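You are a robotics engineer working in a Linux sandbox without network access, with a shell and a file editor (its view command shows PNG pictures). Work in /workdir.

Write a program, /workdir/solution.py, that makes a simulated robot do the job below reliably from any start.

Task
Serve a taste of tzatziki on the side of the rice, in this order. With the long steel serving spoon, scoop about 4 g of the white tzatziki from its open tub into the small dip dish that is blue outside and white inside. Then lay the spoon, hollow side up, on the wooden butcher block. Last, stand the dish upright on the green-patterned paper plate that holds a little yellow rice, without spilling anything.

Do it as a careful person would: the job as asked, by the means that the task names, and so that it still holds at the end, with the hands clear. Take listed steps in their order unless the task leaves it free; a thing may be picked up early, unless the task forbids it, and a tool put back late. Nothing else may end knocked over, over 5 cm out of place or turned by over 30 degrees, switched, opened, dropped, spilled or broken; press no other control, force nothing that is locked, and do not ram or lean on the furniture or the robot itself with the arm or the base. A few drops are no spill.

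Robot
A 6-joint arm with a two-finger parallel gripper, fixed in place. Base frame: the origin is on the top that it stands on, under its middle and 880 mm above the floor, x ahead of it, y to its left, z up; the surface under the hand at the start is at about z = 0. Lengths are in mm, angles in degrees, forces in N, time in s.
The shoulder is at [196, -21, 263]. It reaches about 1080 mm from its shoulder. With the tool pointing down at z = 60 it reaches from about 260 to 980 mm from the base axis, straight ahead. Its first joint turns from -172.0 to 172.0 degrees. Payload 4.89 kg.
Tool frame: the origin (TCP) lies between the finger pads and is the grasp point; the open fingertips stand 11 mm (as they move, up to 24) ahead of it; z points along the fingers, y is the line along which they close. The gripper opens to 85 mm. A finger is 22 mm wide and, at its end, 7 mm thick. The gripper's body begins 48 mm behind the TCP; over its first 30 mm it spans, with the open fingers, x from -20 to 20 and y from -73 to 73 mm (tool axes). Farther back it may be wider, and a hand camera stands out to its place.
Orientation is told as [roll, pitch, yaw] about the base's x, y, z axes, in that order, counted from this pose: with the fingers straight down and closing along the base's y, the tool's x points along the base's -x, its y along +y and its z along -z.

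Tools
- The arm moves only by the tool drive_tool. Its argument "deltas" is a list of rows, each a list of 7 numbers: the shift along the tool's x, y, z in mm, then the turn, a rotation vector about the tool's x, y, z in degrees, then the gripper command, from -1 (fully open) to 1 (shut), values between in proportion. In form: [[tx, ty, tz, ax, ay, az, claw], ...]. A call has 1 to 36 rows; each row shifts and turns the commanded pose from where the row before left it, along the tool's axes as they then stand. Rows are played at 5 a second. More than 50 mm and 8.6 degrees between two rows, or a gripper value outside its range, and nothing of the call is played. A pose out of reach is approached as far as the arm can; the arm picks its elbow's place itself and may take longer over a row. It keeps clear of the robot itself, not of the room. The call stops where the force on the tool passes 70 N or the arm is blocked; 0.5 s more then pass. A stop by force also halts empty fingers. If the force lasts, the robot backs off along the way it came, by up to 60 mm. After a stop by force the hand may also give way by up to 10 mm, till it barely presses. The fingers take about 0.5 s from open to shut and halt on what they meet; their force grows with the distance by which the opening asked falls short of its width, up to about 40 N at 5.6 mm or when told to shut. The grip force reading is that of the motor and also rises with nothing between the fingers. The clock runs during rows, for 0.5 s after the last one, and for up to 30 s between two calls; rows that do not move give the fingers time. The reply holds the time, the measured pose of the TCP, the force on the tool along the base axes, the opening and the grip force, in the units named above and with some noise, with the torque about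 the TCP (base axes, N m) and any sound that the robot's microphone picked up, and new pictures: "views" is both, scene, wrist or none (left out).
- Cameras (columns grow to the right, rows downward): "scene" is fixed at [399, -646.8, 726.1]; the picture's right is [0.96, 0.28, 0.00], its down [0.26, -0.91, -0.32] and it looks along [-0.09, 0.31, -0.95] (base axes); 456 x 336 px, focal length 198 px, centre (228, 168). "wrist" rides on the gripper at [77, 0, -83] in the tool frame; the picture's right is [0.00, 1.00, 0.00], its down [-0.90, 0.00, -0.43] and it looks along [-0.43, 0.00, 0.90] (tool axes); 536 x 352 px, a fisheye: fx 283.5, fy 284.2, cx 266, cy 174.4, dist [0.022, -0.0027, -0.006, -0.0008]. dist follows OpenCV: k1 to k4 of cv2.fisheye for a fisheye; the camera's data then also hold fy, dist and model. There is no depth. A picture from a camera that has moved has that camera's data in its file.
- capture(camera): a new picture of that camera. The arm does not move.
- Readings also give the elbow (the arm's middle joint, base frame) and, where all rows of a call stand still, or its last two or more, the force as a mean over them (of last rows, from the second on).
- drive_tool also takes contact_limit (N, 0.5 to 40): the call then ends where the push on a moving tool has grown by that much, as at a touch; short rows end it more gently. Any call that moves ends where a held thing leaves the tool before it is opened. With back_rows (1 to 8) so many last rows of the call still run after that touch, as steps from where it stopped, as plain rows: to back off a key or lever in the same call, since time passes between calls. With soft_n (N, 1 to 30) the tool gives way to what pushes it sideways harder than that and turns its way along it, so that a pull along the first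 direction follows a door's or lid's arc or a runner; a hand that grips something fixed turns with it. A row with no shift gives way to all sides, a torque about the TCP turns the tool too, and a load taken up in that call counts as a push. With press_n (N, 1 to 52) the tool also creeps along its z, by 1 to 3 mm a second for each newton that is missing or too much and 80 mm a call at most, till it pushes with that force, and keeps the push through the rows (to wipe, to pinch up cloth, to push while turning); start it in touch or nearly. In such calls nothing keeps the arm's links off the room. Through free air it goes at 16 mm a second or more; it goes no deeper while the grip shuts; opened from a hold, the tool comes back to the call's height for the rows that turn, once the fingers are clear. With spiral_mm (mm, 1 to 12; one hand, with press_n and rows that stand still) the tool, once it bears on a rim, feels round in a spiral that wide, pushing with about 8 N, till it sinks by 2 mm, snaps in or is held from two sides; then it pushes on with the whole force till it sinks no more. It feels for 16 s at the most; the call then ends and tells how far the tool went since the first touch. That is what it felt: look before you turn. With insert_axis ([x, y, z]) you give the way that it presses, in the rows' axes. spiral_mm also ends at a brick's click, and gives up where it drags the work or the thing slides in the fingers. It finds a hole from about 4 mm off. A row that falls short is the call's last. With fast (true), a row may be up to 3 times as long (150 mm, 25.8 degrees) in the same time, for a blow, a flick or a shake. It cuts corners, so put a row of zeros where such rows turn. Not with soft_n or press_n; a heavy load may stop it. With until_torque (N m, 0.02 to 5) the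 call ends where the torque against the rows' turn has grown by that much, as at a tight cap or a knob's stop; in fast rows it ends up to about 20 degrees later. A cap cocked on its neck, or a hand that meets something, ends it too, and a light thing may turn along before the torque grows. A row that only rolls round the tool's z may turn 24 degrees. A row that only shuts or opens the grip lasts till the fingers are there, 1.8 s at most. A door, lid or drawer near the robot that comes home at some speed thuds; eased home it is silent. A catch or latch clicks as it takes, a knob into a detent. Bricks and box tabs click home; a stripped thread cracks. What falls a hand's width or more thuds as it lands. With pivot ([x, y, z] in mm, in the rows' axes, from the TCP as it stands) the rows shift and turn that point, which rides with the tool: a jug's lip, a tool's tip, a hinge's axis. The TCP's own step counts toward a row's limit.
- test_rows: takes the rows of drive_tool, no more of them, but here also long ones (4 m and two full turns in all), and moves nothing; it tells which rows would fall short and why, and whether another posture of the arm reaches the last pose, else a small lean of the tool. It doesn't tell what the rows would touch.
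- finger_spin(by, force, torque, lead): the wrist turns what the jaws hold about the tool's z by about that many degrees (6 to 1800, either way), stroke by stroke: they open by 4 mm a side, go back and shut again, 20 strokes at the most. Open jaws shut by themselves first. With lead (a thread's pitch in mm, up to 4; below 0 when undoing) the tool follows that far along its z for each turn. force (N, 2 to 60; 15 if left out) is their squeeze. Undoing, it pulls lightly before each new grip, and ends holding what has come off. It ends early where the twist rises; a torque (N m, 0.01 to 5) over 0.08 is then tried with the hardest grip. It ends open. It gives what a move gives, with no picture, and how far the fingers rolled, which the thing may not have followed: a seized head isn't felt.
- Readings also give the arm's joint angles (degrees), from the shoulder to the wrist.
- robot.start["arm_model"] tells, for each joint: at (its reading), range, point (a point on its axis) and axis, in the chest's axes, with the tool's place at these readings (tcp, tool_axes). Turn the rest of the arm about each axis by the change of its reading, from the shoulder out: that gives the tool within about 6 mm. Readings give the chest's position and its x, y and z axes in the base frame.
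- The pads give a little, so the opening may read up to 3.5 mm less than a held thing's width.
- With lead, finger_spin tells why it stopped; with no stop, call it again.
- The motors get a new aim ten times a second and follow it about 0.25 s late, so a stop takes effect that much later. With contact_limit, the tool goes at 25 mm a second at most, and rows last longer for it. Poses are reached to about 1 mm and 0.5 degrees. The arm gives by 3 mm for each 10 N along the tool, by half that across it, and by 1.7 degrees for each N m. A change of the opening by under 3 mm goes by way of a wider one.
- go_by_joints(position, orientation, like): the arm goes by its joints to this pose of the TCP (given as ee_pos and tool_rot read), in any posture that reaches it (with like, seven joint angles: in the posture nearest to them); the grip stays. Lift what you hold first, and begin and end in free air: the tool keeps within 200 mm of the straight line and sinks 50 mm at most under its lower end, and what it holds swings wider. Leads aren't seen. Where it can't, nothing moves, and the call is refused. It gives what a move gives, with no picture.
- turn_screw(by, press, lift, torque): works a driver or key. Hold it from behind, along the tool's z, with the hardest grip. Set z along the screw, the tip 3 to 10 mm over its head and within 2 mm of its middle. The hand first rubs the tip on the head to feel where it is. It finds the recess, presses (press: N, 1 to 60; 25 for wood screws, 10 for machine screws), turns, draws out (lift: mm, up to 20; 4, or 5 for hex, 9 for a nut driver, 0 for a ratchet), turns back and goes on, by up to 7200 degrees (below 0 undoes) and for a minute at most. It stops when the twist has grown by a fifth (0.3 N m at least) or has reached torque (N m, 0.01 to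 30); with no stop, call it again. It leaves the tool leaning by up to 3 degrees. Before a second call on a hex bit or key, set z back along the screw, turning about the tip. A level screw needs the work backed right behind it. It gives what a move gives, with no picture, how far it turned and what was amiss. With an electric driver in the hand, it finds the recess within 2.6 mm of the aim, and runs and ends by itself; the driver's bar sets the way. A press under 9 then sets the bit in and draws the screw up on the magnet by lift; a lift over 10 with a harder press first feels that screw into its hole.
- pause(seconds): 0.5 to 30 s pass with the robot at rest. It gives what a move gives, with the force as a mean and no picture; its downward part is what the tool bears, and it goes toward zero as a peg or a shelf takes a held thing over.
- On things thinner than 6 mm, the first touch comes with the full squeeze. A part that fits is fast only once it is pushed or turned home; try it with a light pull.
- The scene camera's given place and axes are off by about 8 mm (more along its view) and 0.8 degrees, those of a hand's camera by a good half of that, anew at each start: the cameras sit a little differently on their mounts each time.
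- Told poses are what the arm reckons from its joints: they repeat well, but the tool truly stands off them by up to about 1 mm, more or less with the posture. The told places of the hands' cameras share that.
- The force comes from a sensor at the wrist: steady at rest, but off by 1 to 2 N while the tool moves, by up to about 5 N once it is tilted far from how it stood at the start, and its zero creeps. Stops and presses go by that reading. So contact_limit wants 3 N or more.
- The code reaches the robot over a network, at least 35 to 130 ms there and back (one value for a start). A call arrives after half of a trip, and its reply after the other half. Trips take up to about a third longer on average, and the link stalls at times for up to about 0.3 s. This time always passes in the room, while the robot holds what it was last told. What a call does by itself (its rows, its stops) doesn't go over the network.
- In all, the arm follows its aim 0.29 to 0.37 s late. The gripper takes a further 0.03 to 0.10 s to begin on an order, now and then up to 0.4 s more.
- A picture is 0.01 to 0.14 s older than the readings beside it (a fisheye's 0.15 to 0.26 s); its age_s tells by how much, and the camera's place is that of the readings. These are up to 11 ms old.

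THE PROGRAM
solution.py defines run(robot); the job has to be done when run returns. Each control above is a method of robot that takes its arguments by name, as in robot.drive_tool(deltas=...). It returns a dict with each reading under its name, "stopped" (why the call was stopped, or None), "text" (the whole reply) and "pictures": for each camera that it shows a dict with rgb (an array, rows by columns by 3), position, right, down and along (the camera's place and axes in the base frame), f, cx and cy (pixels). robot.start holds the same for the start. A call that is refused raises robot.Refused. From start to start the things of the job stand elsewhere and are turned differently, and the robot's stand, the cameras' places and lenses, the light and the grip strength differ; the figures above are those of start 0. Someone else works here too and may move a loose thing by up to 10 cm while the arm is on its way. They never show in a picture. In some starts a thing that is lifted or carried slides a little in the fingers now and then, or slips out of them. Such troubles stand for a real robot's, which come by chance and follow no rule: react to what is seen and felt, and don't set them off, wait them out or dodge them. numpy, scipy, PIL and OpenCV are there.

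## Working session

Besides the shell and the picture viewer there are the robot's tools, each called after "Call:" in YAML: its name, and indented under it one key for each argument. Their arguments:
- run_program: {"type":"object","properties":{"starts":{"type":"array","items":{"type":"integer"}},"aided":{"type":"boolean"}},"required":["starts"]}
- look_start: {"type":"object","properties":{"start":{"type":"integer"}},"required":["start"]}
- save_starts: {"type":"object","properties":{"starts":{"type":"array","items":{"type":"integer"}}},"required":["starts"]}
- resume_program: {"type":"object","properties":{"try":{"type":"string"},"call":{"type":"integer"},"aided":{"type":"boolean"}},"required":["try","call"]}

Start 0 reads:
t: 0.0
ee_pos: [98.7, -625.3, 287.3]
tool_rot: [-0.1, 0.0, 0.1]
contact_force: [0.0, 0.0, 0.0]
wrist_torque: [0.0, 0.0, 0.0]
width: 85.2
grip_force: 0.0
joint angles: [-98.8, 19.7, 0.0, 90.3, 110.1, 90.0, -98.9]
elbow: [44.9, -142.0, 662.9]
chest position: [0.1, -0.0, 263.0]
chest axes: [[1.0, 0.0004, 0.0], [-0.0004, 1.0, 0.0], [0.0, 0.0, 1.0]]
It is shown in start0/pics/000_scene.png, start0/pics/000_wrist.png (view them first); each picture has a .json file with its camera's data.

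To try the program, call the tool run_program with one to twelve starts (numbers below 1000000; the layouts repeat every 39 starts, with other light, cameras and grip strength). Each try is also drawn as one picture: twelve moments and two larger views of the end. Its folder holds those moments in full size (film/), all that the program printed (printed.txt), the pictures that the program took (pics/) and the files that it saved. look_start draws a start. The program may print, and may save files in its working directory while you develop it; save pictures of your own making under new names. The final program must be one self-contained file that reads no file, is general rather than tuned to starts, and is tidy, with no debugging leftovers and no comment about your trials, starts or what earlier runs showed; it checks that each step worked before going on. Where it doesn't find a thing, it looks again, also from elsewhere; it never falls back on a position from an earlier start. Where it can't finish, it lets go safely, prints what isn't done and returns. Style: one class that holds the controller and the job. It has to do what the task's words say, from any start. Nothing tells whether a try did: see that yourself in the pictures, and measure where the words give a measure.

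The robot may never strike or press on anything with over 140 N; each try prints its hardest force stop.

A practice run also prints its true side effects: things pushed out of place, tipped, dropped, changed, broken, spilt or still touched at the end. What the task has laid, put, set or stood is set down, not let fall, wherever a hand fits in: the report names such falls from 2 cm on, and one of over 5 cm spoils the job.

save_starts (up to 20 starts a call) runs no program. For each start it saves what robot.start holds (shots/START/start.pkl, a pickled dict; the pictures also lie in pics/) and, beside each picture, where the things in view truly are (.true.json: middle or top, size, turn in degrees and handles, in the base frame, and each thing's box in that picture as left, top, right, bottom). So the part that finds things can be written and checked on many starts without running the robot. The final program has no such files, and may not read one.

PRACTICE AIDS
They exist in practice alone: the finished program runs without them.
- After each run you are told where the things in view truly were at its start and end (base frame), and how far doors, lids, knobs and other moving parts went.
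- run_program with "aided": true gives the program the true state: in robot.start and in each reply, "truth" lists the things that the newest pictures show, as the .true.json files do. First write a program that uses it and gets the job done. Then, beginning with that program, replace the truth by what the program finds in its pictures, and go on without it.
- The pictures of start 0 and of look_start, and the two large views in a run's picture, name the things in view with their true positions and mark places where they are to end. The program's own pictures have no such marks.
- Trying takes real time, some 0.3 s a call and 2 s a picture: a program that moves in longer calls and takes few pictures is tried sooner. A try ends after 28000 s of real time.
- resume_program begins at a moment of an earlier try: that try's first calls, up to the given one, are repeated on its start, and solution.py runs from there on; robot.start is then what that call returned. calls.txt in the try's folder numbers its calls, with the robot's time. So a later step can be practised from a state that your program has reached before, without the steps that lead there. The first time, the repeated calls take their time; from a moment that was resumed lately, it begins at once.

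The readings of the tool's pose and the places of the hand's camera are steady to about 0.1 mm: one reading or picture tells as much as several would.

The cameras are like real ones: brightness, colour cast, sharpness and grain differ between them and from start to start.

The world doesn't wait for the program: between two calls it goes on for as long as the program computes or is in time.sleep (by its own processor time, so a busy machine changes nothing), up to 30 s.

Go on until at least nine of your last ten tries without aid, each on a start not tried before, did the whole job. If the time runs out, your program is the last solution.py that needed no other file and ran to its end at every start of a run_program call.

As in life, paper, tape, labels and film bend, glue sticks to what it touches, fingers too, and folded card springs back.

```bash
cd /workdir; ls -laR . | head -50; cat start0/pics/*.json; nproc; free -g; python3 -c "import cv2, scipy, numpy; print(cv2.__version__, scipy.__version__, numpy.__version__)"; pip list 2>/dev/null
```

```text
.:
total 16
drwxr-xr-x  4 agent agent 4096 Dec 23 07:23 .
drwxr-xr-x 22 root  root  4096 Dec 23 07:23 ..
drwxr-xr-x  2 agent agent 4096 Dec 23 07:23 pics
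drwxr-xr-x  3 agent agent 4096 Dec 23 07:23 start0

./pics:
total 8
drwxr-xr-x 2 agent agent 4096 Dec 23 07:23 .
drwxr-xr-x 4 agent agent 4096 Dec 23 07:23 ..

./start0:
total 12
drwxr-xr-x 3 agent agent 4096 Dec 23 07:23 .
drwxr-xr-x 4 agent agent 4096 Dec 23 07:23 ..
drwxr-xr-x 2 agent agent 4096 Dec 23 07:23 pics

./start0/pics:
total 544
drwxr-xr-x 2 agent agent   4096 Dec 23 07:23 .
drwxr-xr-x 3 agent agent   4096 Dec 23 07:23 ..
-rw-r--r-- 1 agent agent    194 Jan  1  1970 000_scene.json
-rw-r--r-- 1 agent agent 249292 Jan  1  1970 000_scene.png
-rw-r--r-- 1 agent agent    269 Jan  1  1970 000_wrist.json
-rw-r--r-- 1 agent agent 290079 Jan  1  1970 000_wrist.png
{"position": [399.0, -646.8, 726.1], "right": [0.9603, 0.2789, 0.0], "down": [0.2641, -0.9094, -0.3213], "along": [-0.0896, 0.3085, -0.947], "f": 198.1, "cx": 228.0, "cy": 168.0, "age_s": 0.037}{"position": [21.6, -624.8, 370.0], "right": [-0.0026, 1.0, -0.002], "down": [0.9031, 0.0032, 0.4295], "along": [0.4295, -0.0007, -0.9031], "f": 283.5, "cx": 266.0, "cy": 174.4, "fy": 284.2, "dist": [0.022, -0.0027, -0.006, -0.0008], "model": "fisheye", "age_s": 0.178}2
               total        used        free      shared  buff/cache   available
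Mem:               3           0           3           0           0           3
Swap:              0           0           0
4.12.0 1.16.1 2.3.5
```

View /workdir/start0/pics/000_scene.png

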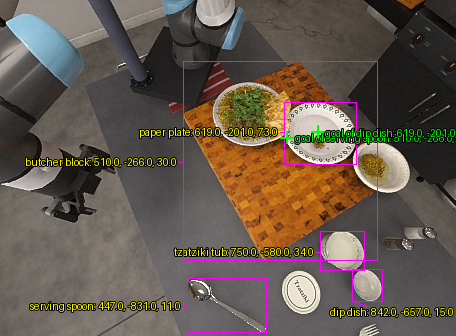

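View /workdir/start0/pics/000_wrist.png

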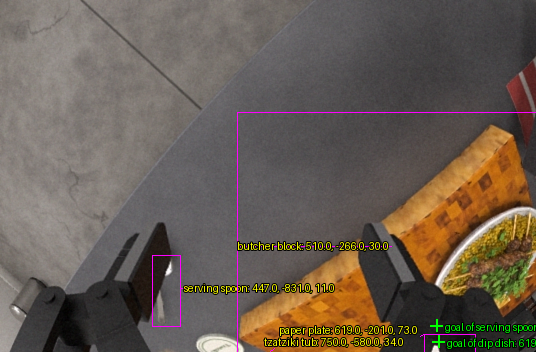

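Call:
save_starts:
  starts: [0,1,2,3,4,5,6,7,8,9,10,11,12,13,14,15,16,17,18,19]

```text
shots/0: start.pkl, pics/000_scene.true.json, pics/000_wrist.true.json
shots/1: start.pkl, pics/000_scene.true.json, pics/000_wrist.true.json
shots/2: start.pkl, pics/000_scene.true.json, pics/000_wrist.true.json
shots/3: start.pkl, pics/000_scene.true.json, pics/000_wrist.true.json
shots/4: start.pkl, pics/000_scene.true.json, pics/000_wrist.true.json
shots/5: start.pkl, pics/000_scene.true.json, pics/000_wrist.true.json
shots/6: start.pkl, pics/000_scene.true.json, pics/000_wrist.true.json
shots/7: start.pkl, pics/000_scene.true.json, pics/000_wrist.true.json
shots/8: start.pkl, pics/000_scene.true.json, pics/000_wrist.true.json
shots/9: start.pkl, pics/000_scene.true.json, pics/000_wrist.true.json
shots/10: start.pkl, pics/000_scene.true.json, pics/000_wrist.true.json
shots/11: start.pkl, pics/000_scene.true.json, pics/000_wrist.true.json
shots/12: start.pkl, pics/000_scene.true.json, pics/000_wrist.true.json
shots/13: start.pkl, pics/000_scene.true.json, pics/000_wrist.true.json
shots/14: start.pkl, pics/000_scene.true.json, pics/000_wrist.true.json
shots/15: start.pkl, pics/000_scene.true.json, pics/000_wrist.true.json
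shots/16: start.pkl, pics/000_scene.true.json, pics/000_wrist.true.json
shots/17: start.pkl, pics/000_scene.true.json, pics/000_wrist.true.json
shots/18: start.pkl, pics/000_scene.true.json, pics/000_wrist.true.json
shots/19: start.pkl, pics/000_scene.true.json, pics/000_wrist.true.json
```

```bash
cd /workdir; ls -R shots | head -30; cat shots/0/pics/*.true.json; python3 -c "
import pickle
d=pickle.load(open('shots/0/start.pkl','rb'))
for k,v in d.items():
    if k!='pictures': print(k, v)
for k,v in d['pictures'].items():
    print(k,{a:(b if a!='rgb' else b.shape) for a,b in v.items()})
"
```

```text
shots:
0
1
10
11
12
13
14
15
16
17
18
19
2
3
4
5
6
7
8
9

shots/0:
pics
start.pkl

shots/0/pics:
000_scene.json
000_scene.png
000_scene.true.json
{"time_s": 0.0, "things": [{"name": "serving spoon", "centre": [447.0, -831.0, 11.0], "size": [268.0, 57.0, 21.0], "yaw": 167.0, "tilt": 0, "foot_top_z": [0.0, 22.0], "handles": [[484.0, -840.0, 10.0]], "box": [187, 278, 266, 332]}, {"name": "tzatziki tub", "centre": [750.0, -580.0, 34.0], "size": [110.0, 110.0, 67.0], "yaw": -45.0, "tilt": 0, "foot_top_z": [0.0, 67.0], "box": [320, 231, 364, 270]}, {"name": "dip dish", "centre": [842.0, -657.0, 15.0], "size": [85.0, 83.0, 30.0], "yaw": 126.0, "tilt": 0, "foot_top_z": [0.0, 30.0], "box": [352, 269, 382, 301]}, {"name": "butcher block", "centre": [510.0, -266.0, 30.0], "size": [602.0, 555.0, 60.0], "yaw": -45.0, "tilt": 0, "foot_top_z": [0.0, 60.0], "box": [183, 61, 377, 260]}, {"name": "paper plate", "centre": [619.0, -201.0, 73.0], "size": [256.0, 256.0, 23.0], "yaw": -45.0, "tilt": 1, "foot_top_z": [58.0, 88.0], "box": [284, 102, 356, 164]}]}{"time_s": 0.0, "things": [{"name": "serving spoon", "centre": [447.0, -831.0, 11.0], "size": [268.0, 57.0, 21.0], "yaw": 167.0, "tilt":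 0, "foot_top_z": [0.0, 22.0], "handles": [[484.0, -840.0, 10.0]], "box": [152, 255, 180, 326]}, {"name": "tzatziki tub", "centre": [750.0, -580.0, 34.0], "size": [110.0, 110.0, 67.0], "yaw": -45.0, "tilt": 0, "foot_top_z": [0.0, 67.0], "box": [264, 356, 284, 364]}, {"name": "dip dish", "centre": [842.0, -657.0, 15.0], "size": [85.0, 83.0, 30.0], "yaw": 126.0, "tilt": 0, "foot_top_z": [0.0, 30.0]}, {"name": "butcher block", "centre": [510.0, -266.0, 30.0], "size": [602.0, 555.0, 60.0], "yaw": -45.0, "tilt": 0, "foot_top_z": [0.0, 60.0], "box": [237, 112, 552, 385]}, {"name": "paper plate", "centre": [619.0, -201.0, 73.0], "size": [256.0, 256.0, 23.0], "yaw": -45.0, "tilt": 1, "foot_top_z": [58.0, 88.0], "box": [424, 334, 475, 371]}]}stopped None
text t: 0.0
ee_pos: [98.7, -625.3, 287.3]
tool_rot: [-0.1, 0.0, 0.1]
contact_force: [0.0, 0.0, 0.0]
wrist_torque: [0.0, 0.0, 0.0]
width: 85.2
grip_force: 0.0
joint angles: [-98.8, 19.7, 0.0, 90.3, 110.1, 90.0, -98.9]
elbow: [44.9, -142.0, 662.9]
chest position: [0.1, -0.0, 263.0]
chest axes: [[1.0, 0.0004, 0.0], [-0.0004, 1.0, 0.0], [0.0, 0.0, 1.0]]
t 0.0
ee_pos [98.7, -625.3, 287.3]
tool_rot [-0.1, 0.0, 0.1]
contact_force [0.0, 0.0, 0.0]
wrist_torque [0.0, 0.0, 0.0]
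width 85.2
grip_force 0.0
joint angles [-98.8, 19.7, 0.0, 90.3, 110.1, 90.0, -98.9]
elbow [44.9, -142.0, 662.9]
chest position [0.1, -0.0, 263.0]
chest axes [[1.0, 0.0004, 0.0], [-0.0004, 1.0, 0.0], [0.0, 0.0, 1.0]]
arm_model {'at': [-98.84, 19.68, 0.0, 90.31, 110.05, 89.99, -98.9], 'range': [[-170.0, 170.0], [-95.0, 112.0], [0.0, 0.0], [2.0, 164.0], [-66.0, 273.0], [-170.0, 170.0], [-175.0, 175.0]], 'point': [[60.0, 0.0, 0.0], [196.4, -21.2, 0.0], [196.4, -21.2, 0.0], [44.9, -142.5, 400.2], [-11.7, -506.5, 266.3], [113.8, -526.0, 266.3], [98.4, -625.0, 166.4]], 'axis': [[0.0, 0.0, 1.0], [0.9881, -0.1537, 0.0], [0.0, 0.0, 0.0], [0.9881, -0.1537, 0.0], [-0.9881, 0.1537, 0.0], [0.1537, 0.9881, -0.0013], [0.0001, -0.0013, -1.0]], 'slides': [False, False, False, False, False, False, False], 'tcp': [98.4, -625.1, 24.4], 'tool_axes': [[-1.0, -0.001, -0.0001], [-0.001, 1.0, -0.0013], [0.0001, -0.0013, -1.0]]}
scene {'position': array([ 399. , -646.8,  726.1]), 'right': array([0.9603, 0.2789, 0.    ]), 'down': array([ 0.2641, -0.9094, -0.3213]), 'along': array([-0.0896,  0.3085, -0.947 ]), 'f': 198.1, 'cx': 228.0, 'cy': 168.0, 'age_s': 0.037, 'rgb': (336, 456, 3)}
wrist {'position': array([  21.6, -624.8,  370. ]), 'right': array([-0.0026,  1.    , -0.002 ]), 'down': array([0.9031, 0.0032, 0.4295]), 'along': array([ 4.295e-01, -7.000e-04, -9.031e-01]), 'f': 283.5, 'cx': 266.0, 'cy': 174.4, 'fy': 284.2, 'dist': array([ 0.022 , -0.0027, -0.006 , -0.0008]), 'model': 'fisheye', 'age_s': 0.178, 'rgb': (352, 536, 3)}
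```

Call:
save_starts:
  starts: [20,21,22,23,24,25,26,27,28,29,30,31,32,33,34,35,36,37,38]

```text
shots/20: start.pkl, pics/000_scene.true.json, pics/000_wrist.true.json
shots/21: start.pkl, pics/000_scene.true.json, pics/000_wrist.true.json
shots/22: start.pkl, pics/000_scene.true.json, pics/000_wrist.true.json
shots/23: start.pkl, pics/000_scene.true.json, pics/000_wrist.true.json
shots/24: start.pkl, pics/000_scene.true.json, pics/000_wrist.true.json
shots/25: start.pkl, pics/000_scene.true.json, pics/000_wrist.true.json
shots/26: start.pkl, pics/000_scene.true.json, pics/000_wrist.true.json
shots/27: start.pkl, pics/000_scene.true.json, pics/000_wrist.true.json
shots/28: start.pkl, pics/000_scene.true.json, pics/000_wrist.true.json
shots/29: start.pkl, pics/000_scene.true.json, pics/000_wrist.true.json
shots/30: start.pkl, pics/000_scene.true.json, pics/000_wrist.true.json
shots/31: start.pkl, pics/000_scene.true.json, pics/000_wrist.true.json
shots/32: start.pkl, pics/000_scene.true.json, pics/000_wrist.true.json
shots/33: start.pkl, pics/000_scene.true.json, pics/000_wrist.true.json
shots/34: start.pkl, pics/000_scene.true.json, pics/000_wrist.true.json
shots/35: start.pkl, pics/000_scene.true.json, pics/000_wrist.true.json
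shots/36: start.pkl, pics/000_scene.true.json, pics/000_wrist.true.json
shots/37: start.pkl, pics/000_scene.true.json, pics/000_wrist.true.json
shots/38: start.pkl, pics/000_scene.true.json, pics/000_wrist.true.json
```

```bash
cd /workdir; python3 -c "
import json,pickle
for s in range(39):
    try:
        t=json.load(open(f'shots/{s}/pics/000_scene.true.json'))
    except Exception as e:
        print(s,e); continue
    d=pickle.load(open(f'shots/{s}/start.pkl','rb'))
    print(s,d['ee_pos'],d['tool_rot'],d['pictures']['scene']['position'],d['pictures']['scene']['along'],d['pictures']['scene']['f'],d['pictures']['scene']['rgb'].shape, d['chest position'])
    for th in t['things']: print('    ',th['name'],th['centre'],th['size'],th['yaw'],th['tilt'],th['foot_top_z'],th.get('handles'))
"
```

```text
0 [98.7, -625.3, 287.3] [-0.1, 0.0, 0.1] [ 399.  -646.8  726.1] [-0.0896  0.3085 -0.947 ] 198.1 (336, 456, 3) [0.1, -0.0, 263.0]
     serving spoon [447.0, -831.0, 11.0] [268.0, 57.0, 21.0] 167.0 0 [0.0, 22.0] [[484.0, -840.0, 10.0]]
     tzatziki tub [750.0, -580.0, 34.0] [110.0, 110.0, 67.0] -45.0 0 [0.0, 67.0] None
     dip dish [842.0, -657.0, 15.0] [85.0, 83.0, 30.0] 126.0 0 [0.0, 30.0] None
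     butcher block [510.0, -266.0, 30.0] [602.0, 555.0, 60.0] -45.0 0 [0.0, 60.0] None
     paper plate [619.0, -201.0, 73.0] [256.0, 256.0, 23.0] -45.0 1 [58.0, 88.0] None
1 [126.7, 55.8, 352.9] [-22.6, 32.5, 14.0] [ 225.5 -644.6  729. ] [ 0.5209  0.5214 -0.6758] 177.0 (336, 456, 3) [0.0, -0.0, 263.0]
     serving spoon [345.0, 277.0, 11.0] [268.0, 57.0, 21.0] 120.0 0 [0.0, 22.0] [[364.0, 245.0, 10.0]]
     tzatziki tub [157.0, -259.0, 34.0] [110.0, 110.0, 67.0] -71.0 0 [0.0, 67.0] None
     dip dish [311.0, -236.0, 15.0] [85.0, 83.0, 30.0] -40.0 0 [0.0, 30.0] None
     butcher block [751.0, -222.0, 30.0] [602.0, 555.0, 60.0] 180.0 0 [0.0, 60.0] None
     paper plate [720.0, -345.0, 73.0] [256.0, 256.0, 23.0] 180.0 1 [58.0, 88.0] None
     plastic fork [140.0, -60.0, 6.0] [160.0, 24.0, 12.0] -96.0 0 [0.0, 12.0] None
     tzatziki tub lid [315.0, 0.0, 5.0] [118.0, 118.0, 10.0] 180.0 0 [0.0, 10.0] None
2 [406.1, -326.2, 307.6] [-0.1, 0.0, 0.0] [401.2 642.5 728.8] [ 0.1086 -0.7181 -0.6875] 188.9 (336, 456, 3) [-0.1, -0.0, 262.9]
     serving spoon [582.0, 220.0, 11.0] [268.0, 57.0, 21.0] 82.0 0 [0.0, 22.0] [[577.0, 183.0, 10.0]]
     tzatziki tub [393.0, -134.0, 34.0] [110.0, 110.0, 67.0] 83.0 0 [0.0, 67.0] None
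     dip dish [224.0, -381.0, 15.0] [85.0, 83.0, 30.0] 30.0 0 [0.0, 30.0] None
     butcher block [801.0, -222.0, 30.0] [602.0, 555.0, 60.0] 180.0 0 [0.0, 60.0] None
     paper plate [770.0, -345.0, 73.0] [256.0, 256.0, 23.0] 180.0 1 [58.0, 88.0] None
     pepper shaker [335.0, -340.0, 44.0] [42.0, 42.0, 88.0] -150.0 0 [0.0, 88.0] None
     paper bowl [564.0, -429.0, 81.0] [179.0, 179.0, 42.0] -180.0 0 [60.0, 103.0] None
     salt shaker [325.0, -425.0, 44.0] [42.0, 42.0, 88.0] 180.0 0 [0.0, 88.0] None
     tzatziki tub lid [365.0, 0.0, 5.0] [118.0, 118.0, 10.0] 180.0 0 [0.0, 10.0] None
3 [313.5, 301.1, 359.9] [0.0, 0.0, 0.0] [  56.9 -494.2  730.7] [ 0.6589  0.5546 -0.5082] 197.5 (336, 456, 3) [0.0, -0.1, 262.9]
     serving spoon [1013.0, -268.0, 11.0] [268.0, 57.0, 21.0] -13.0 0 [0.0, 22.0] [[976.0, -260.0, 10.0]]
     tzatziki tub [1081.0, 174.0, 34.0] [110.0, 110.0, 67.0] -109.0 0 [0.0, 67.0] None
     dip dish [908.0, 321.0, 15.0] [85.0, 83.0, 30.0] 91.0 0 [0.0, 30.0] None
     butcher block [549.0, 172.0, 30.0] [602.0, 555.0, 60.0] 0.0 0 [0.0, 60.0] None
     paper plate [580.0, 295.0, 73.0] [256.0, 256.0, 23.0] 0.0 1 [58.0, 88.0] NoneTraceback (most recent call last):
  File "<string>", line 10, in <module>
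    for th in t['things']: print('    ',th['name'],th['centre'],th['size'],th['yaw'],th['tilt'],th['foot_top_z'],th.get('handles'))
                                                                ~~^^^^^^^^
KeyError: 'size'
```

```bash
cd /workdir; cat shots/3/pics/000_scene.true.json; echo; python3 -c "
import json,pickle
for s in range(39):
    t=json.load(open(f'shots/{s}/pics/000_scene.true.json'))
    t2=json.load(open(f'shots/{s}/pics/000_wrist.true.json'))
    d=pickle.load(open(f'shots/{s}/start.pkl','rb'))
    print(s,d['ee_pos'],d['tool_rot'],d['pictures']['scene']['position'],d['pictures']['scene']['along'],d['pictures']['scene']['f'])
    th={x['name']:x for x in t2['things']+t['things']}
    print('   ', '; '.join(f\"{n.split()[-1] if n!='paper plate' else 'plate'} {[int(a) for a in th[n]['centre']]} {th[n].get('yaw')} {'' if 'box' in th[n] else 'NOBOX'}\" for n in ['serving spoon','tzatziki tub','dip dish','butcher block','paper plate']), '|', [n for n in th if n not in ['serving spoon','tzatziki tub','dip dish','butcher block','paper plate']])
"
```

```text
{"time_s": 0.0, "things": [{"name": "serving spoon", "centre": [1013.0, -268.0, 11.0], "size": [268.0, 57.0, 21.0], "yaw": -13.0, "tilt": 0, "foot_top_z": [0.0, 22.0], "handles": [[976.0, -260.0, 10.0]], "box": [291, 189, 322, 212]}, {"name": "tzatziki tub", "centre": [1081.0, 174.0, 34.0], "size": [110.0, 110.0, 67.0], "yaw": -109.0, "tilt": 0, "foot_top_z": [0.0, 67.0], "box": [242, 160, 258, 175]}, {"name": "dip dish", "centre": [908.0, 321.0, 15.0], "size": [85.0, 83.0, 30.0], "yaw": 91.0, "tilt": 0, "foot_top_z": [0.0, 30.0], "box": [212, 168, 224, 175]}, {"name": "butcher block", "centre": [549.0, 172.0, 30.0], "size": [602.0, 555.0, 60.0], "yaw": 0.0, "tilt": 0, "foot_top_z": [0.0, 60.0], "box":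 [109, 170, 267, 288]}, {"name": "paper plate", "centre": [580.0, 295.0, 73.0], "size": [256.0, 256.0, 23.0], "yaw": 0.0, "tilt": 1, "foot_top_z": [58.0, 88.0], "box": [157, 175, 204, 201]}, {"name": "pita wedge", "centre": [415.0, 237.0, 89.0], "corners": [[437.0, 264.0, 94.0], [378.0, 275.0, 92.0], [395.0, 188.0, 84.0], [467.0, 225.0, 92.0]], "top_z": 99.0, "box": [150, 200, 165, 211]}, {"name": "kefta kebab", "centre": [316.0, 127.0, 93.0], "size": [200.0, 32.0, 28.0], "yaw": -110.0, "tilt": 0, "foot_top_z": [79.0, 107.0], "box": [149, 217, 162, 245]}, {"name": "kefta kebab", "centre": [407.0, 135.0, 106.0], "size": [199.0, 33.0, 29.0], "yaw": -20.0, "tilt": 20, "foot_top_z": [58.0, 154.0], "box": [149, 210, 193, 218]}, {"name": "pita wedge", "centre": [448.0, 202.0, 91.0], "corners": [[422.0, 251.0, 100.0], [411.0, 163.0, 84.0], [497.0, 179.0, 87.0], [477.0, 222.0, 93.0]], "top_z": 107.0, "box": [160, 199, 178, 210]}, {"name": "kefta kebab", "centre": [345.0, 100.0, 93.0], "size": [200.0, 31.0, 28.0], "yaw": -110.0, "tilt": 1, "foot_top_z": [77.0, 108.0], "box": [158, 217, 172, 245]}, {"name": "kefta kebab", "centre": [400.0, 99.0, 105.0], "size": [199.0, 32.0, 28.0], "yaw": -20.0, "tilt": 18, "foot_top_z": [61.0, 148.0], "box": [152, 214, 198, 223]}, {"name": "serving platter", "centre": [387.0, 116.0, 73.0], "size": [281.0, 281.0, 26.0], "yaw": 0.0, "tilt": 0, "foot_top_z": [60.0, 86.0], "box": [138, 205, 203, 249]}, {"name": "kefta kebab", "centre": [384.0, 69.0, 105.0], "size": [199.0, 31.0, 28.0], "yaw": -19.0, "tilt": 19, "foot_top_z": [59.0, 150.0], "box": [154, 219, 199, 229]}, {"name": "pita wedge", "centre": [500.0, 160.0, 91.0], "corners": [[500.0, 215.0, 95.0], [448.0, 147.0, 85.0], [527.0, 113.0, 92.0], [533.0, 164.0, 95.0]], "top_z": 103.0, "box": [178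, 197, 196, 211]}]}
0 [98.7, -625.3, 287.3] [-0.1, 0.0, 0.1] [ 399.  -646.8  726.1] [-0.0896  0.3085 -0.947 ] 198.1
    spoon [447, -831, 11] 167.0 ; tub [750, -580, 34] -45.0 ; dish [842, -657, 15] 126.0 ; block [510, -266, 30] -45.0 ; plate [619, -201, 73] -45.0  | []
1 [126.7, 55.8, 352.9] [-22.6, 32.5, 14.0] [ 225.5 -644.6  729. ] [ 0.5209  0.5214 -0.6758] 177.0
    spoon [345, 277, 11] 120.0 ; tub [157, -259, 34] -71.0 ; dish [311, -236, 15] -40.0 ; block [751, -222, 30] 180.0 ; plate [720, -345, 73] 180.0  | ['plastic fork', 'tzatziki tub lid']
2 [406.1, -326.2, 307.6] [-0.1, 0.0, 0.0] [401.2 642.5 728.8] [ 0.1086 -0.7181 -0.6875] 188.9
    spoon [582, 220, 11] 82.0 ; tub [393, -134, 34] 83.0 ; dish [224, -381, 15] 30.0 ; block [801, -222, 30] 180.0 ; plate [770, -345, 73] 180.0  | ['pepper shaker', 'paper bowl', 'salt shaker', 'tzatziki tub lid']
3 [313.5, 301.1, 359.9] [0.0, 0.0, 0.0] [  56.9 -494.2  730.7] [ 0.6589  0.5546 -0.5082] 197.5
    spoon [1013, -268, 11] -13.0 ; tub [1081, 174, 34] -109.0 ; dish [908, 321, 15] 91.0 ; block [549, 172, 30] 0.0 ; plate [580, 295, 73] 0.0  | ['pita wedge', 'kefta kebab', 'serving platter']
4 [-31.9, 611.5, 337.8] [0.0, 0.0, 0.0] [395.  502.3 727. ] [-0.4735  0.2155 -0.854 ] 152.8Traceback (most recent call last):
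  File "<string>", line 9, in <module>
    print('   ', '; '.join(f"{n.split()[-1] if n!='paper plate' else 'plate'} {[int(a) for a in th[n]['centre']]} {th[n].get('yaw')} {'' if 'box' in th[n] else 'NOBOX'}" for n in ['serving spoon','tzatziki tub','dip dish','butcher block','paper plate']), '|', [n for n in th if n not in ['serving spoon','tzatziki tub','dip dish','butcher block','paper plate']])
                 ~~~~~~~~~^^^^^^^^^^^^^^^^^^^^^^^^^^^^^^^^^^^^^^^^^^^^^^^^^^^^^^^^^^^^^^^^^^^^^^^^^^^^^^^^^^^^^^^^^^^^^^^^^^^^^^^^^^^^^^^^^^^^^^^^^^^^^^^^^^^^^^^^^^^^^^^^^^^^^^^^^^^^^^^^^^^^^^^^^^^^^^^^^^^^^^^^^^^^^^^^^^^^^^^^^^^^^^^^^^^^^^^^^^^^^^^^^^^
  File "<string>", line 9, in <genexpr>
    print('   ', '; '.join(f"{n.split()[-1] if n!='paper plate' else 'plate'} {[int(a) for a in th[n]['centre']]} {th[n].get('yaw')} {'' if 'box' in th[n] else 'NOBOX'}" for n in ['serving spoon','tzatziki tub','dip dish','butcher block','paper plate']), '|', [n for n in th if n not in ['serving spoon','tzatziki tub','dip dish','butcher block','paper plate']])
                                                                                                ~~^^^
KeyError: 'serving spoon'
```

```bash
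cd /workdir; mkdir -p w; python3 -c "
import pickle,cv2,numpy as np
ims=[]
for s in range(39):
    d=pickle.load(open(f'shots/{s}/start.pkl','rb'))
    im=d['pictures']['scene']['rgb'][:,:,::-1].copy()
    cv2.putText(im,str(s),(5,20),0,0.7,(0,255,255),2)
    ims.append(im)
ims.append(ims[0]*0)
for k in range(4):
    sub=ims[k*12:(k+1)*12]
    while len(sub)%4: sub.append(ims[-1])
    cv2.imwrite(f'w/m{k}.png',np.vstack([np.hstack(sub[i:i+4]) for i in range(0,len(sub),4)]))
"
```

```text
(no output)
```

```bash
cd /workdir; python3 -c "
import json,pickle
for s in range(39):
    t=json.load(open(f'shots/{s}/pics/000_scene.true.json'))
    t2=json.load(open(f'shots/{s}/pics/000_wrist.true.json'))
    d=pickle.load(open(f'shots/{s}/start.pkl','rb'))
    print(s,d['ee_pos'],d['tool_rot'],d['pictures']['scene']['position'],d['pictures']['scene']['f'])
    th={x['name']:x for x in t2['things']+t['things']}
    print('   ', '; '.join((f\"{n.split()[-1]} {[int(a) for a in th[n]['centre'][:2]]} {th[n].get('yaw'):.0f}{'' if 'box' in th[n] else ' NOBOX'}\" if n in th else n+' MISSING') for n in ['serving spoon','tzatziki tub','dip dish','butcher block','paper plate']))
"
```

```text
0 [98.7, -625.3, 287.3] [-0.1, 0.0, 0.1] [ 399.  -646.8  726.1] 198.1
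    spoon [447, -831] 167; tub [750, -580] -45; dish [842, -657] 126; block [510, -266] -45; plate [619, -201] -45
1 [126.7, 55.8, 352.9] [-22.6, 32.5, 14.0] [ 225.5 -644.6  729. ] 177.0
    spoon [345, 277] 120; tub [157, -259] -71; dish [311, -236] -40; block [751, -222] 180; plate [720, -345] 180
2 [406.1, -326.2, 307.6] [-0.1, 0.0, 0.0] [401.2 642.5 728.8] 188.9
    spoon [582, 220] 82; tub [393, -134] 83; dish [224, -381] 30; block [801, -222] 180; plate [770, -345] 180
3 [313.5, 301.1, 359.9] [0.0, 0.0, 0.0] [  56.9 -494.2  730.7] 197.5
    spoon [1013, -268] -13; tub [1081, 174] -109; dish [908, 321] 91; block [549, 172] 0; plate [580, 295] 0
4 [-31.9, 611.5, 337.8] [0.0, 0.0, 0.0] [395.  502.3 727. ] 152.8
    serving spoon MISSING; tub [606, 749] -52; dish [481, 834] 45; block [266, 510] 45; plate [202, 619] 45
5 [431.2, 58.9, 264.8] [0.0, 0.0, 0.0] [ 402.  -646.4  726.3] 152.8
    spoon [456, -867] -172; tub [793, -637] 18; dish [835, -481] -45; block [510, -266] -45; plate [619, -201] -45
6 [472.8, 355.2, 326.3] [0.0, 0.1, 0.0] [ 224.1 -493.4  729. ] 203.8
    spoon [1041, -244] -41; tub [968, 102] -69; dish [920, 282] 18; block [549, 172] 0; plate [580, 295] 0
7 [450.8, 281.7, 277.0] [0.1, 0.0, 0.1] [ 52.9 500.2 725.9] 166.4
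    spoon [979, 450] 62; tub [605, 767] -56; dish [436, 852] 41; block [266, 510] 45; plate [201, 619] 45
8 [538.1, 3.8, 352.9] [0.0, 0.0, -0.2] [ 225.1 -643.6  569.5] 190.1
    spoon [897, -474] -73; tub [1095, -23] -112; dish [918, -19] 77; block [549, -28] 0; plate [580, 95] 0
9 [594.5, -90.3, 292.1] [0.0, 0.0, 0.0] [ 402.3 -494.4  567.5] 187.2
    spoon [585, 153] -24; tub [311, -171] -159; dish [170, -336] -179; block [751, -222] 180; plate [720, -345] 180
10 [433.9, 34.6, 307.7] [0.0, 0.0, 0.0] [ 52.6 495.  727.2] 152.8
    spoon [192, 554] 93; tub [343, 118] 62; dish [408, -110] -162; block [724, 409] -135; plate [789, 301] -135
11 [388.1, -381.3, 329.0] [0.0, 0.0, 0.0] [401.2 492.3 569.1] 190.2
    spoon [466, 219] -130; tub [401, -182] -87; dish [220, -379] 76; block [801, -222] 180; plate [770, -345] 180
12 [479.8, -11.7, 332.1] [0.0, 0.1, 0.0] [ 223.3 -643.2  728.8] 220.8
    spoon [298, 235] -18; tub [396, -150] 146; dish [186, -284] -67; block [801, -222] 180; plate [770, -345] 180
13 [545.6, -17.2, 343.9] [0.0, -0.1, -0.1] [ 222.6 -494.5  727.5] 226.1
    spoon [403, 283] 131; tub [216, -247] 88; dish [420, -300] 180; block [801, -222] 180; plate [770, -345] 180
14 [547.0, 295.5, 302.3] [0.0, 0.0, 0.1] [ 220.6 -642.2  729.1] 235.3
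    spoon [269, 620] -68; tub [337, 113] 128; dish [434, -115] 111; block [724, 409] -135; plate [789, 300] -135
15 [502.6, -162.1, 315.4] [0.0, -0.1, 0.1] [ 402.8 -647.   726.4] 161.8
    spoon [329, -795] 118; tub [727, -592] 58; dish [828, -679] -148; block [510, -266] -45; plate [619, -201] -45
16 [271.2, -377.8, 275.0] [0.0, 0.0, 0.0] [ 401.4 -493.9  567.6] 185.2
    spoon [403, 262] 112; tub [376, -168] 54; dish [245, -317] -99; block [801, -222] 180; plate [770, -345] 180
17 [172.6, 411.3, 346.4] [0.1, 0.0, 0.0] [ 225.7 -493.5  570.1] 193.5
    spoon [259, 618] -153; tub [354, 143] -95; dish [426, -95] 111; block [724, 409] -135; plate [789, 300] -135
18 [224.5, -489.7, 280.5] [0.0, 0.0, 0.0] [ 398.1 -647.   566.2] 169.3
    spoon [390, -853] 128; tub [750, -598] -174; dish [834, -481] -45; block [510, -266] -45; plate [619, -201] -45
19 [549.9, -286.9, 289.1] [-0.1, 0.0, 0.1] [ 221.5 -649.1  725.7] 152.8
    spoon [493, -954] -170; tub [750, -580] -45; dish [858, -440] -49; block [510, -266] -45; plate [619, -201] -45
20 [596.4, 46.3, 331.9] [0.0, -0.1, 0.0] [ 403.2 -642.9  569.1] 205.9
    spoon [293, 299] 158; tub [321, -136] -179; dish [191, -263] -28; block [801, -172] 180; plate [770, -295] 180
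21 [249.2, -361.3, 299.7] [0.0, 0.0, 0.0] [ 222.4 -646.5  726.4] 177.8
    spoon [436, -853] 76; tub [800, -597] -102; dish [856, -443] -44; block [510, -266] -45; plate [619, -201] -45
22 [438.2, -112.6, 272.0] [0.0, 0.0, 0.0] [220.3 493.1 728.2] 198.7
    spoon [614, 161] 172; tub [391, -186] -38; dish [228, -423] 116; block [801, -222] 180; plate [770, -345] 180
23 [319.9, -293.1, 354.8] [-0.1, 0.1, 0.1] [ 403.8 -647.9  726.3] 163.5
    spoon [372, -730] 176; tub [821, -654] -9; dish [929, -371] -163; block [510, -266] -45; plate [619, -201] -45
24 [458.6, -28.5, 319.1] [0.0, 0.0, 0.1] [ 399.  -646.2  726.3] 152.8
    spoon [272, -766] -63; tub [726, -597] 128; dish [835, -481] -45; block [510, -266] -45; plate [619, -201] -45
25 [536.8, 266.6, 349.1] [0.0, -0.1, 0.0] [  55.  -493.5  569.6] 204.2
    spoon [639, 304] 44; tub [357, -94] -7; dish [227, -291] 54; block [801, -172] 180; plate [770, -295] 180
26 [466.6, -350.9, 299.2] [0.0, 0.0, 0.0] [ 401.3 -643.2  568.2] 232.3
    spoon [271, 247] -161; tub [328, -167] -97; dish [185, -306] 108; block [801, -172] 180; plate [770, -295] 180
27 [536.8, -121.2, 336.7] [0.0, 0.0, 0.3] [  56.7 -645.   569.8] 210.6
    spoon [571, 337] -157; tub [362, -114] -5; dish [216, -280] 119; block [801, -172] 180; plate [770, -295] 180
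28 [399.9, 369.7, 289.3] [0.0, 0.0, 0.0] [ 52.5 642.3 567.8] 152.9
    spoon [153, 530] 34; tub [363, 143] 120; dish [415, -108] 101; block [724, 409] -135; plate [789, 300] -135
29 [357.4, -429.8, 304.2] [0.0, 0.0, 0.0] [224.6 493.  569.8] 192.6
    spoon [668, -526] -11; tub [940, -80] 0; dish [1077, -37] 2; block [549, -28] 0; plate [580, 95] 0
30 [473.8, -194.2, 293.3] [0.0, 0.0, 0.1] [ 401.7 -647.4  726.1] 182.1
    spoon [289, -735] 158; tub [808, -645] 146; dish [863, -434] -64; block [510, -266] -45; plate [619, -201] -45
31 [252.2, -491.2, 263.4] [0.0, 0.0, 0.0] [ 398.5 -644.2  567.5] 186.6
    spoon [377, 311] -171; tub [201, -264] -47; dish [206, -417] 70; block [801, -222] 180; plate [770, -345] 180
32 [523.6, -110.0, 332.4] [0.0, 0.0, 0.0] [  55.2 -494.7  568.6] 199.1
    spoon [393, 218] 147; tub [419, -231] 8; dish [221, -404] 6; block [801, -222] 180; plate [770, -345] 180
33 [388.6, -396.7, 312.7] [0.0, 0.0, 0.1] [  55.4 -646.7  727.7] 183.4
    spoon [345, -686] 170; tub [750, -636] 139; dish [835, -481] -45; block [510, -266] -45; plate [619, -201] -45
34 [514.5, 296.7, 265.1] [0.0, 0.0, 0.0] [221.4 498.6 725.7] 179.9
    spoon [977, 532] -179; tub [611, 775] 118; dish [481, 834] 45; block [266, 510] 45; plate [201, 619] 45
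35 [466.6, -63.7, 331.7] [0.0, 0.0, 0.0] [  58.7 -641.9  722.4] 206.4
    spoon [467, 258] 5; tub [321, -154] 129; dish [176, -310] 103; block [751, -172] 180; plate [720, -295] 180
36 [406.4, -239.0, 359.0] [0.1, 0.0, 0.0] [402.6 494.5 727.5] 171.1
    spoon [298, 285] 44; tub [368, -175] 79; dish [197, -320] 77; block [801, -222] 180; plate [770, -345] 180
37 [550.3, 210.2, 263.0] [0.0, 0.0, 0.0] [ 55.  643.4 729.6] 181.1
    spoon [913, -656] -155; tub [1088, -110] 177; dish [1105, 47] -96; block [549, -128] 0; plate [580, -5] 0
38 [510.0, -26.2, 350.5] [0.0, 0.0, 0.0] [ 404.3 -643.4  729.1] 181.2
    spoon [794, -507] -176; tub [1064, -51] -82; dish [944, -31] -176; block [549, -28] 0; plate [580, 95] 0
```

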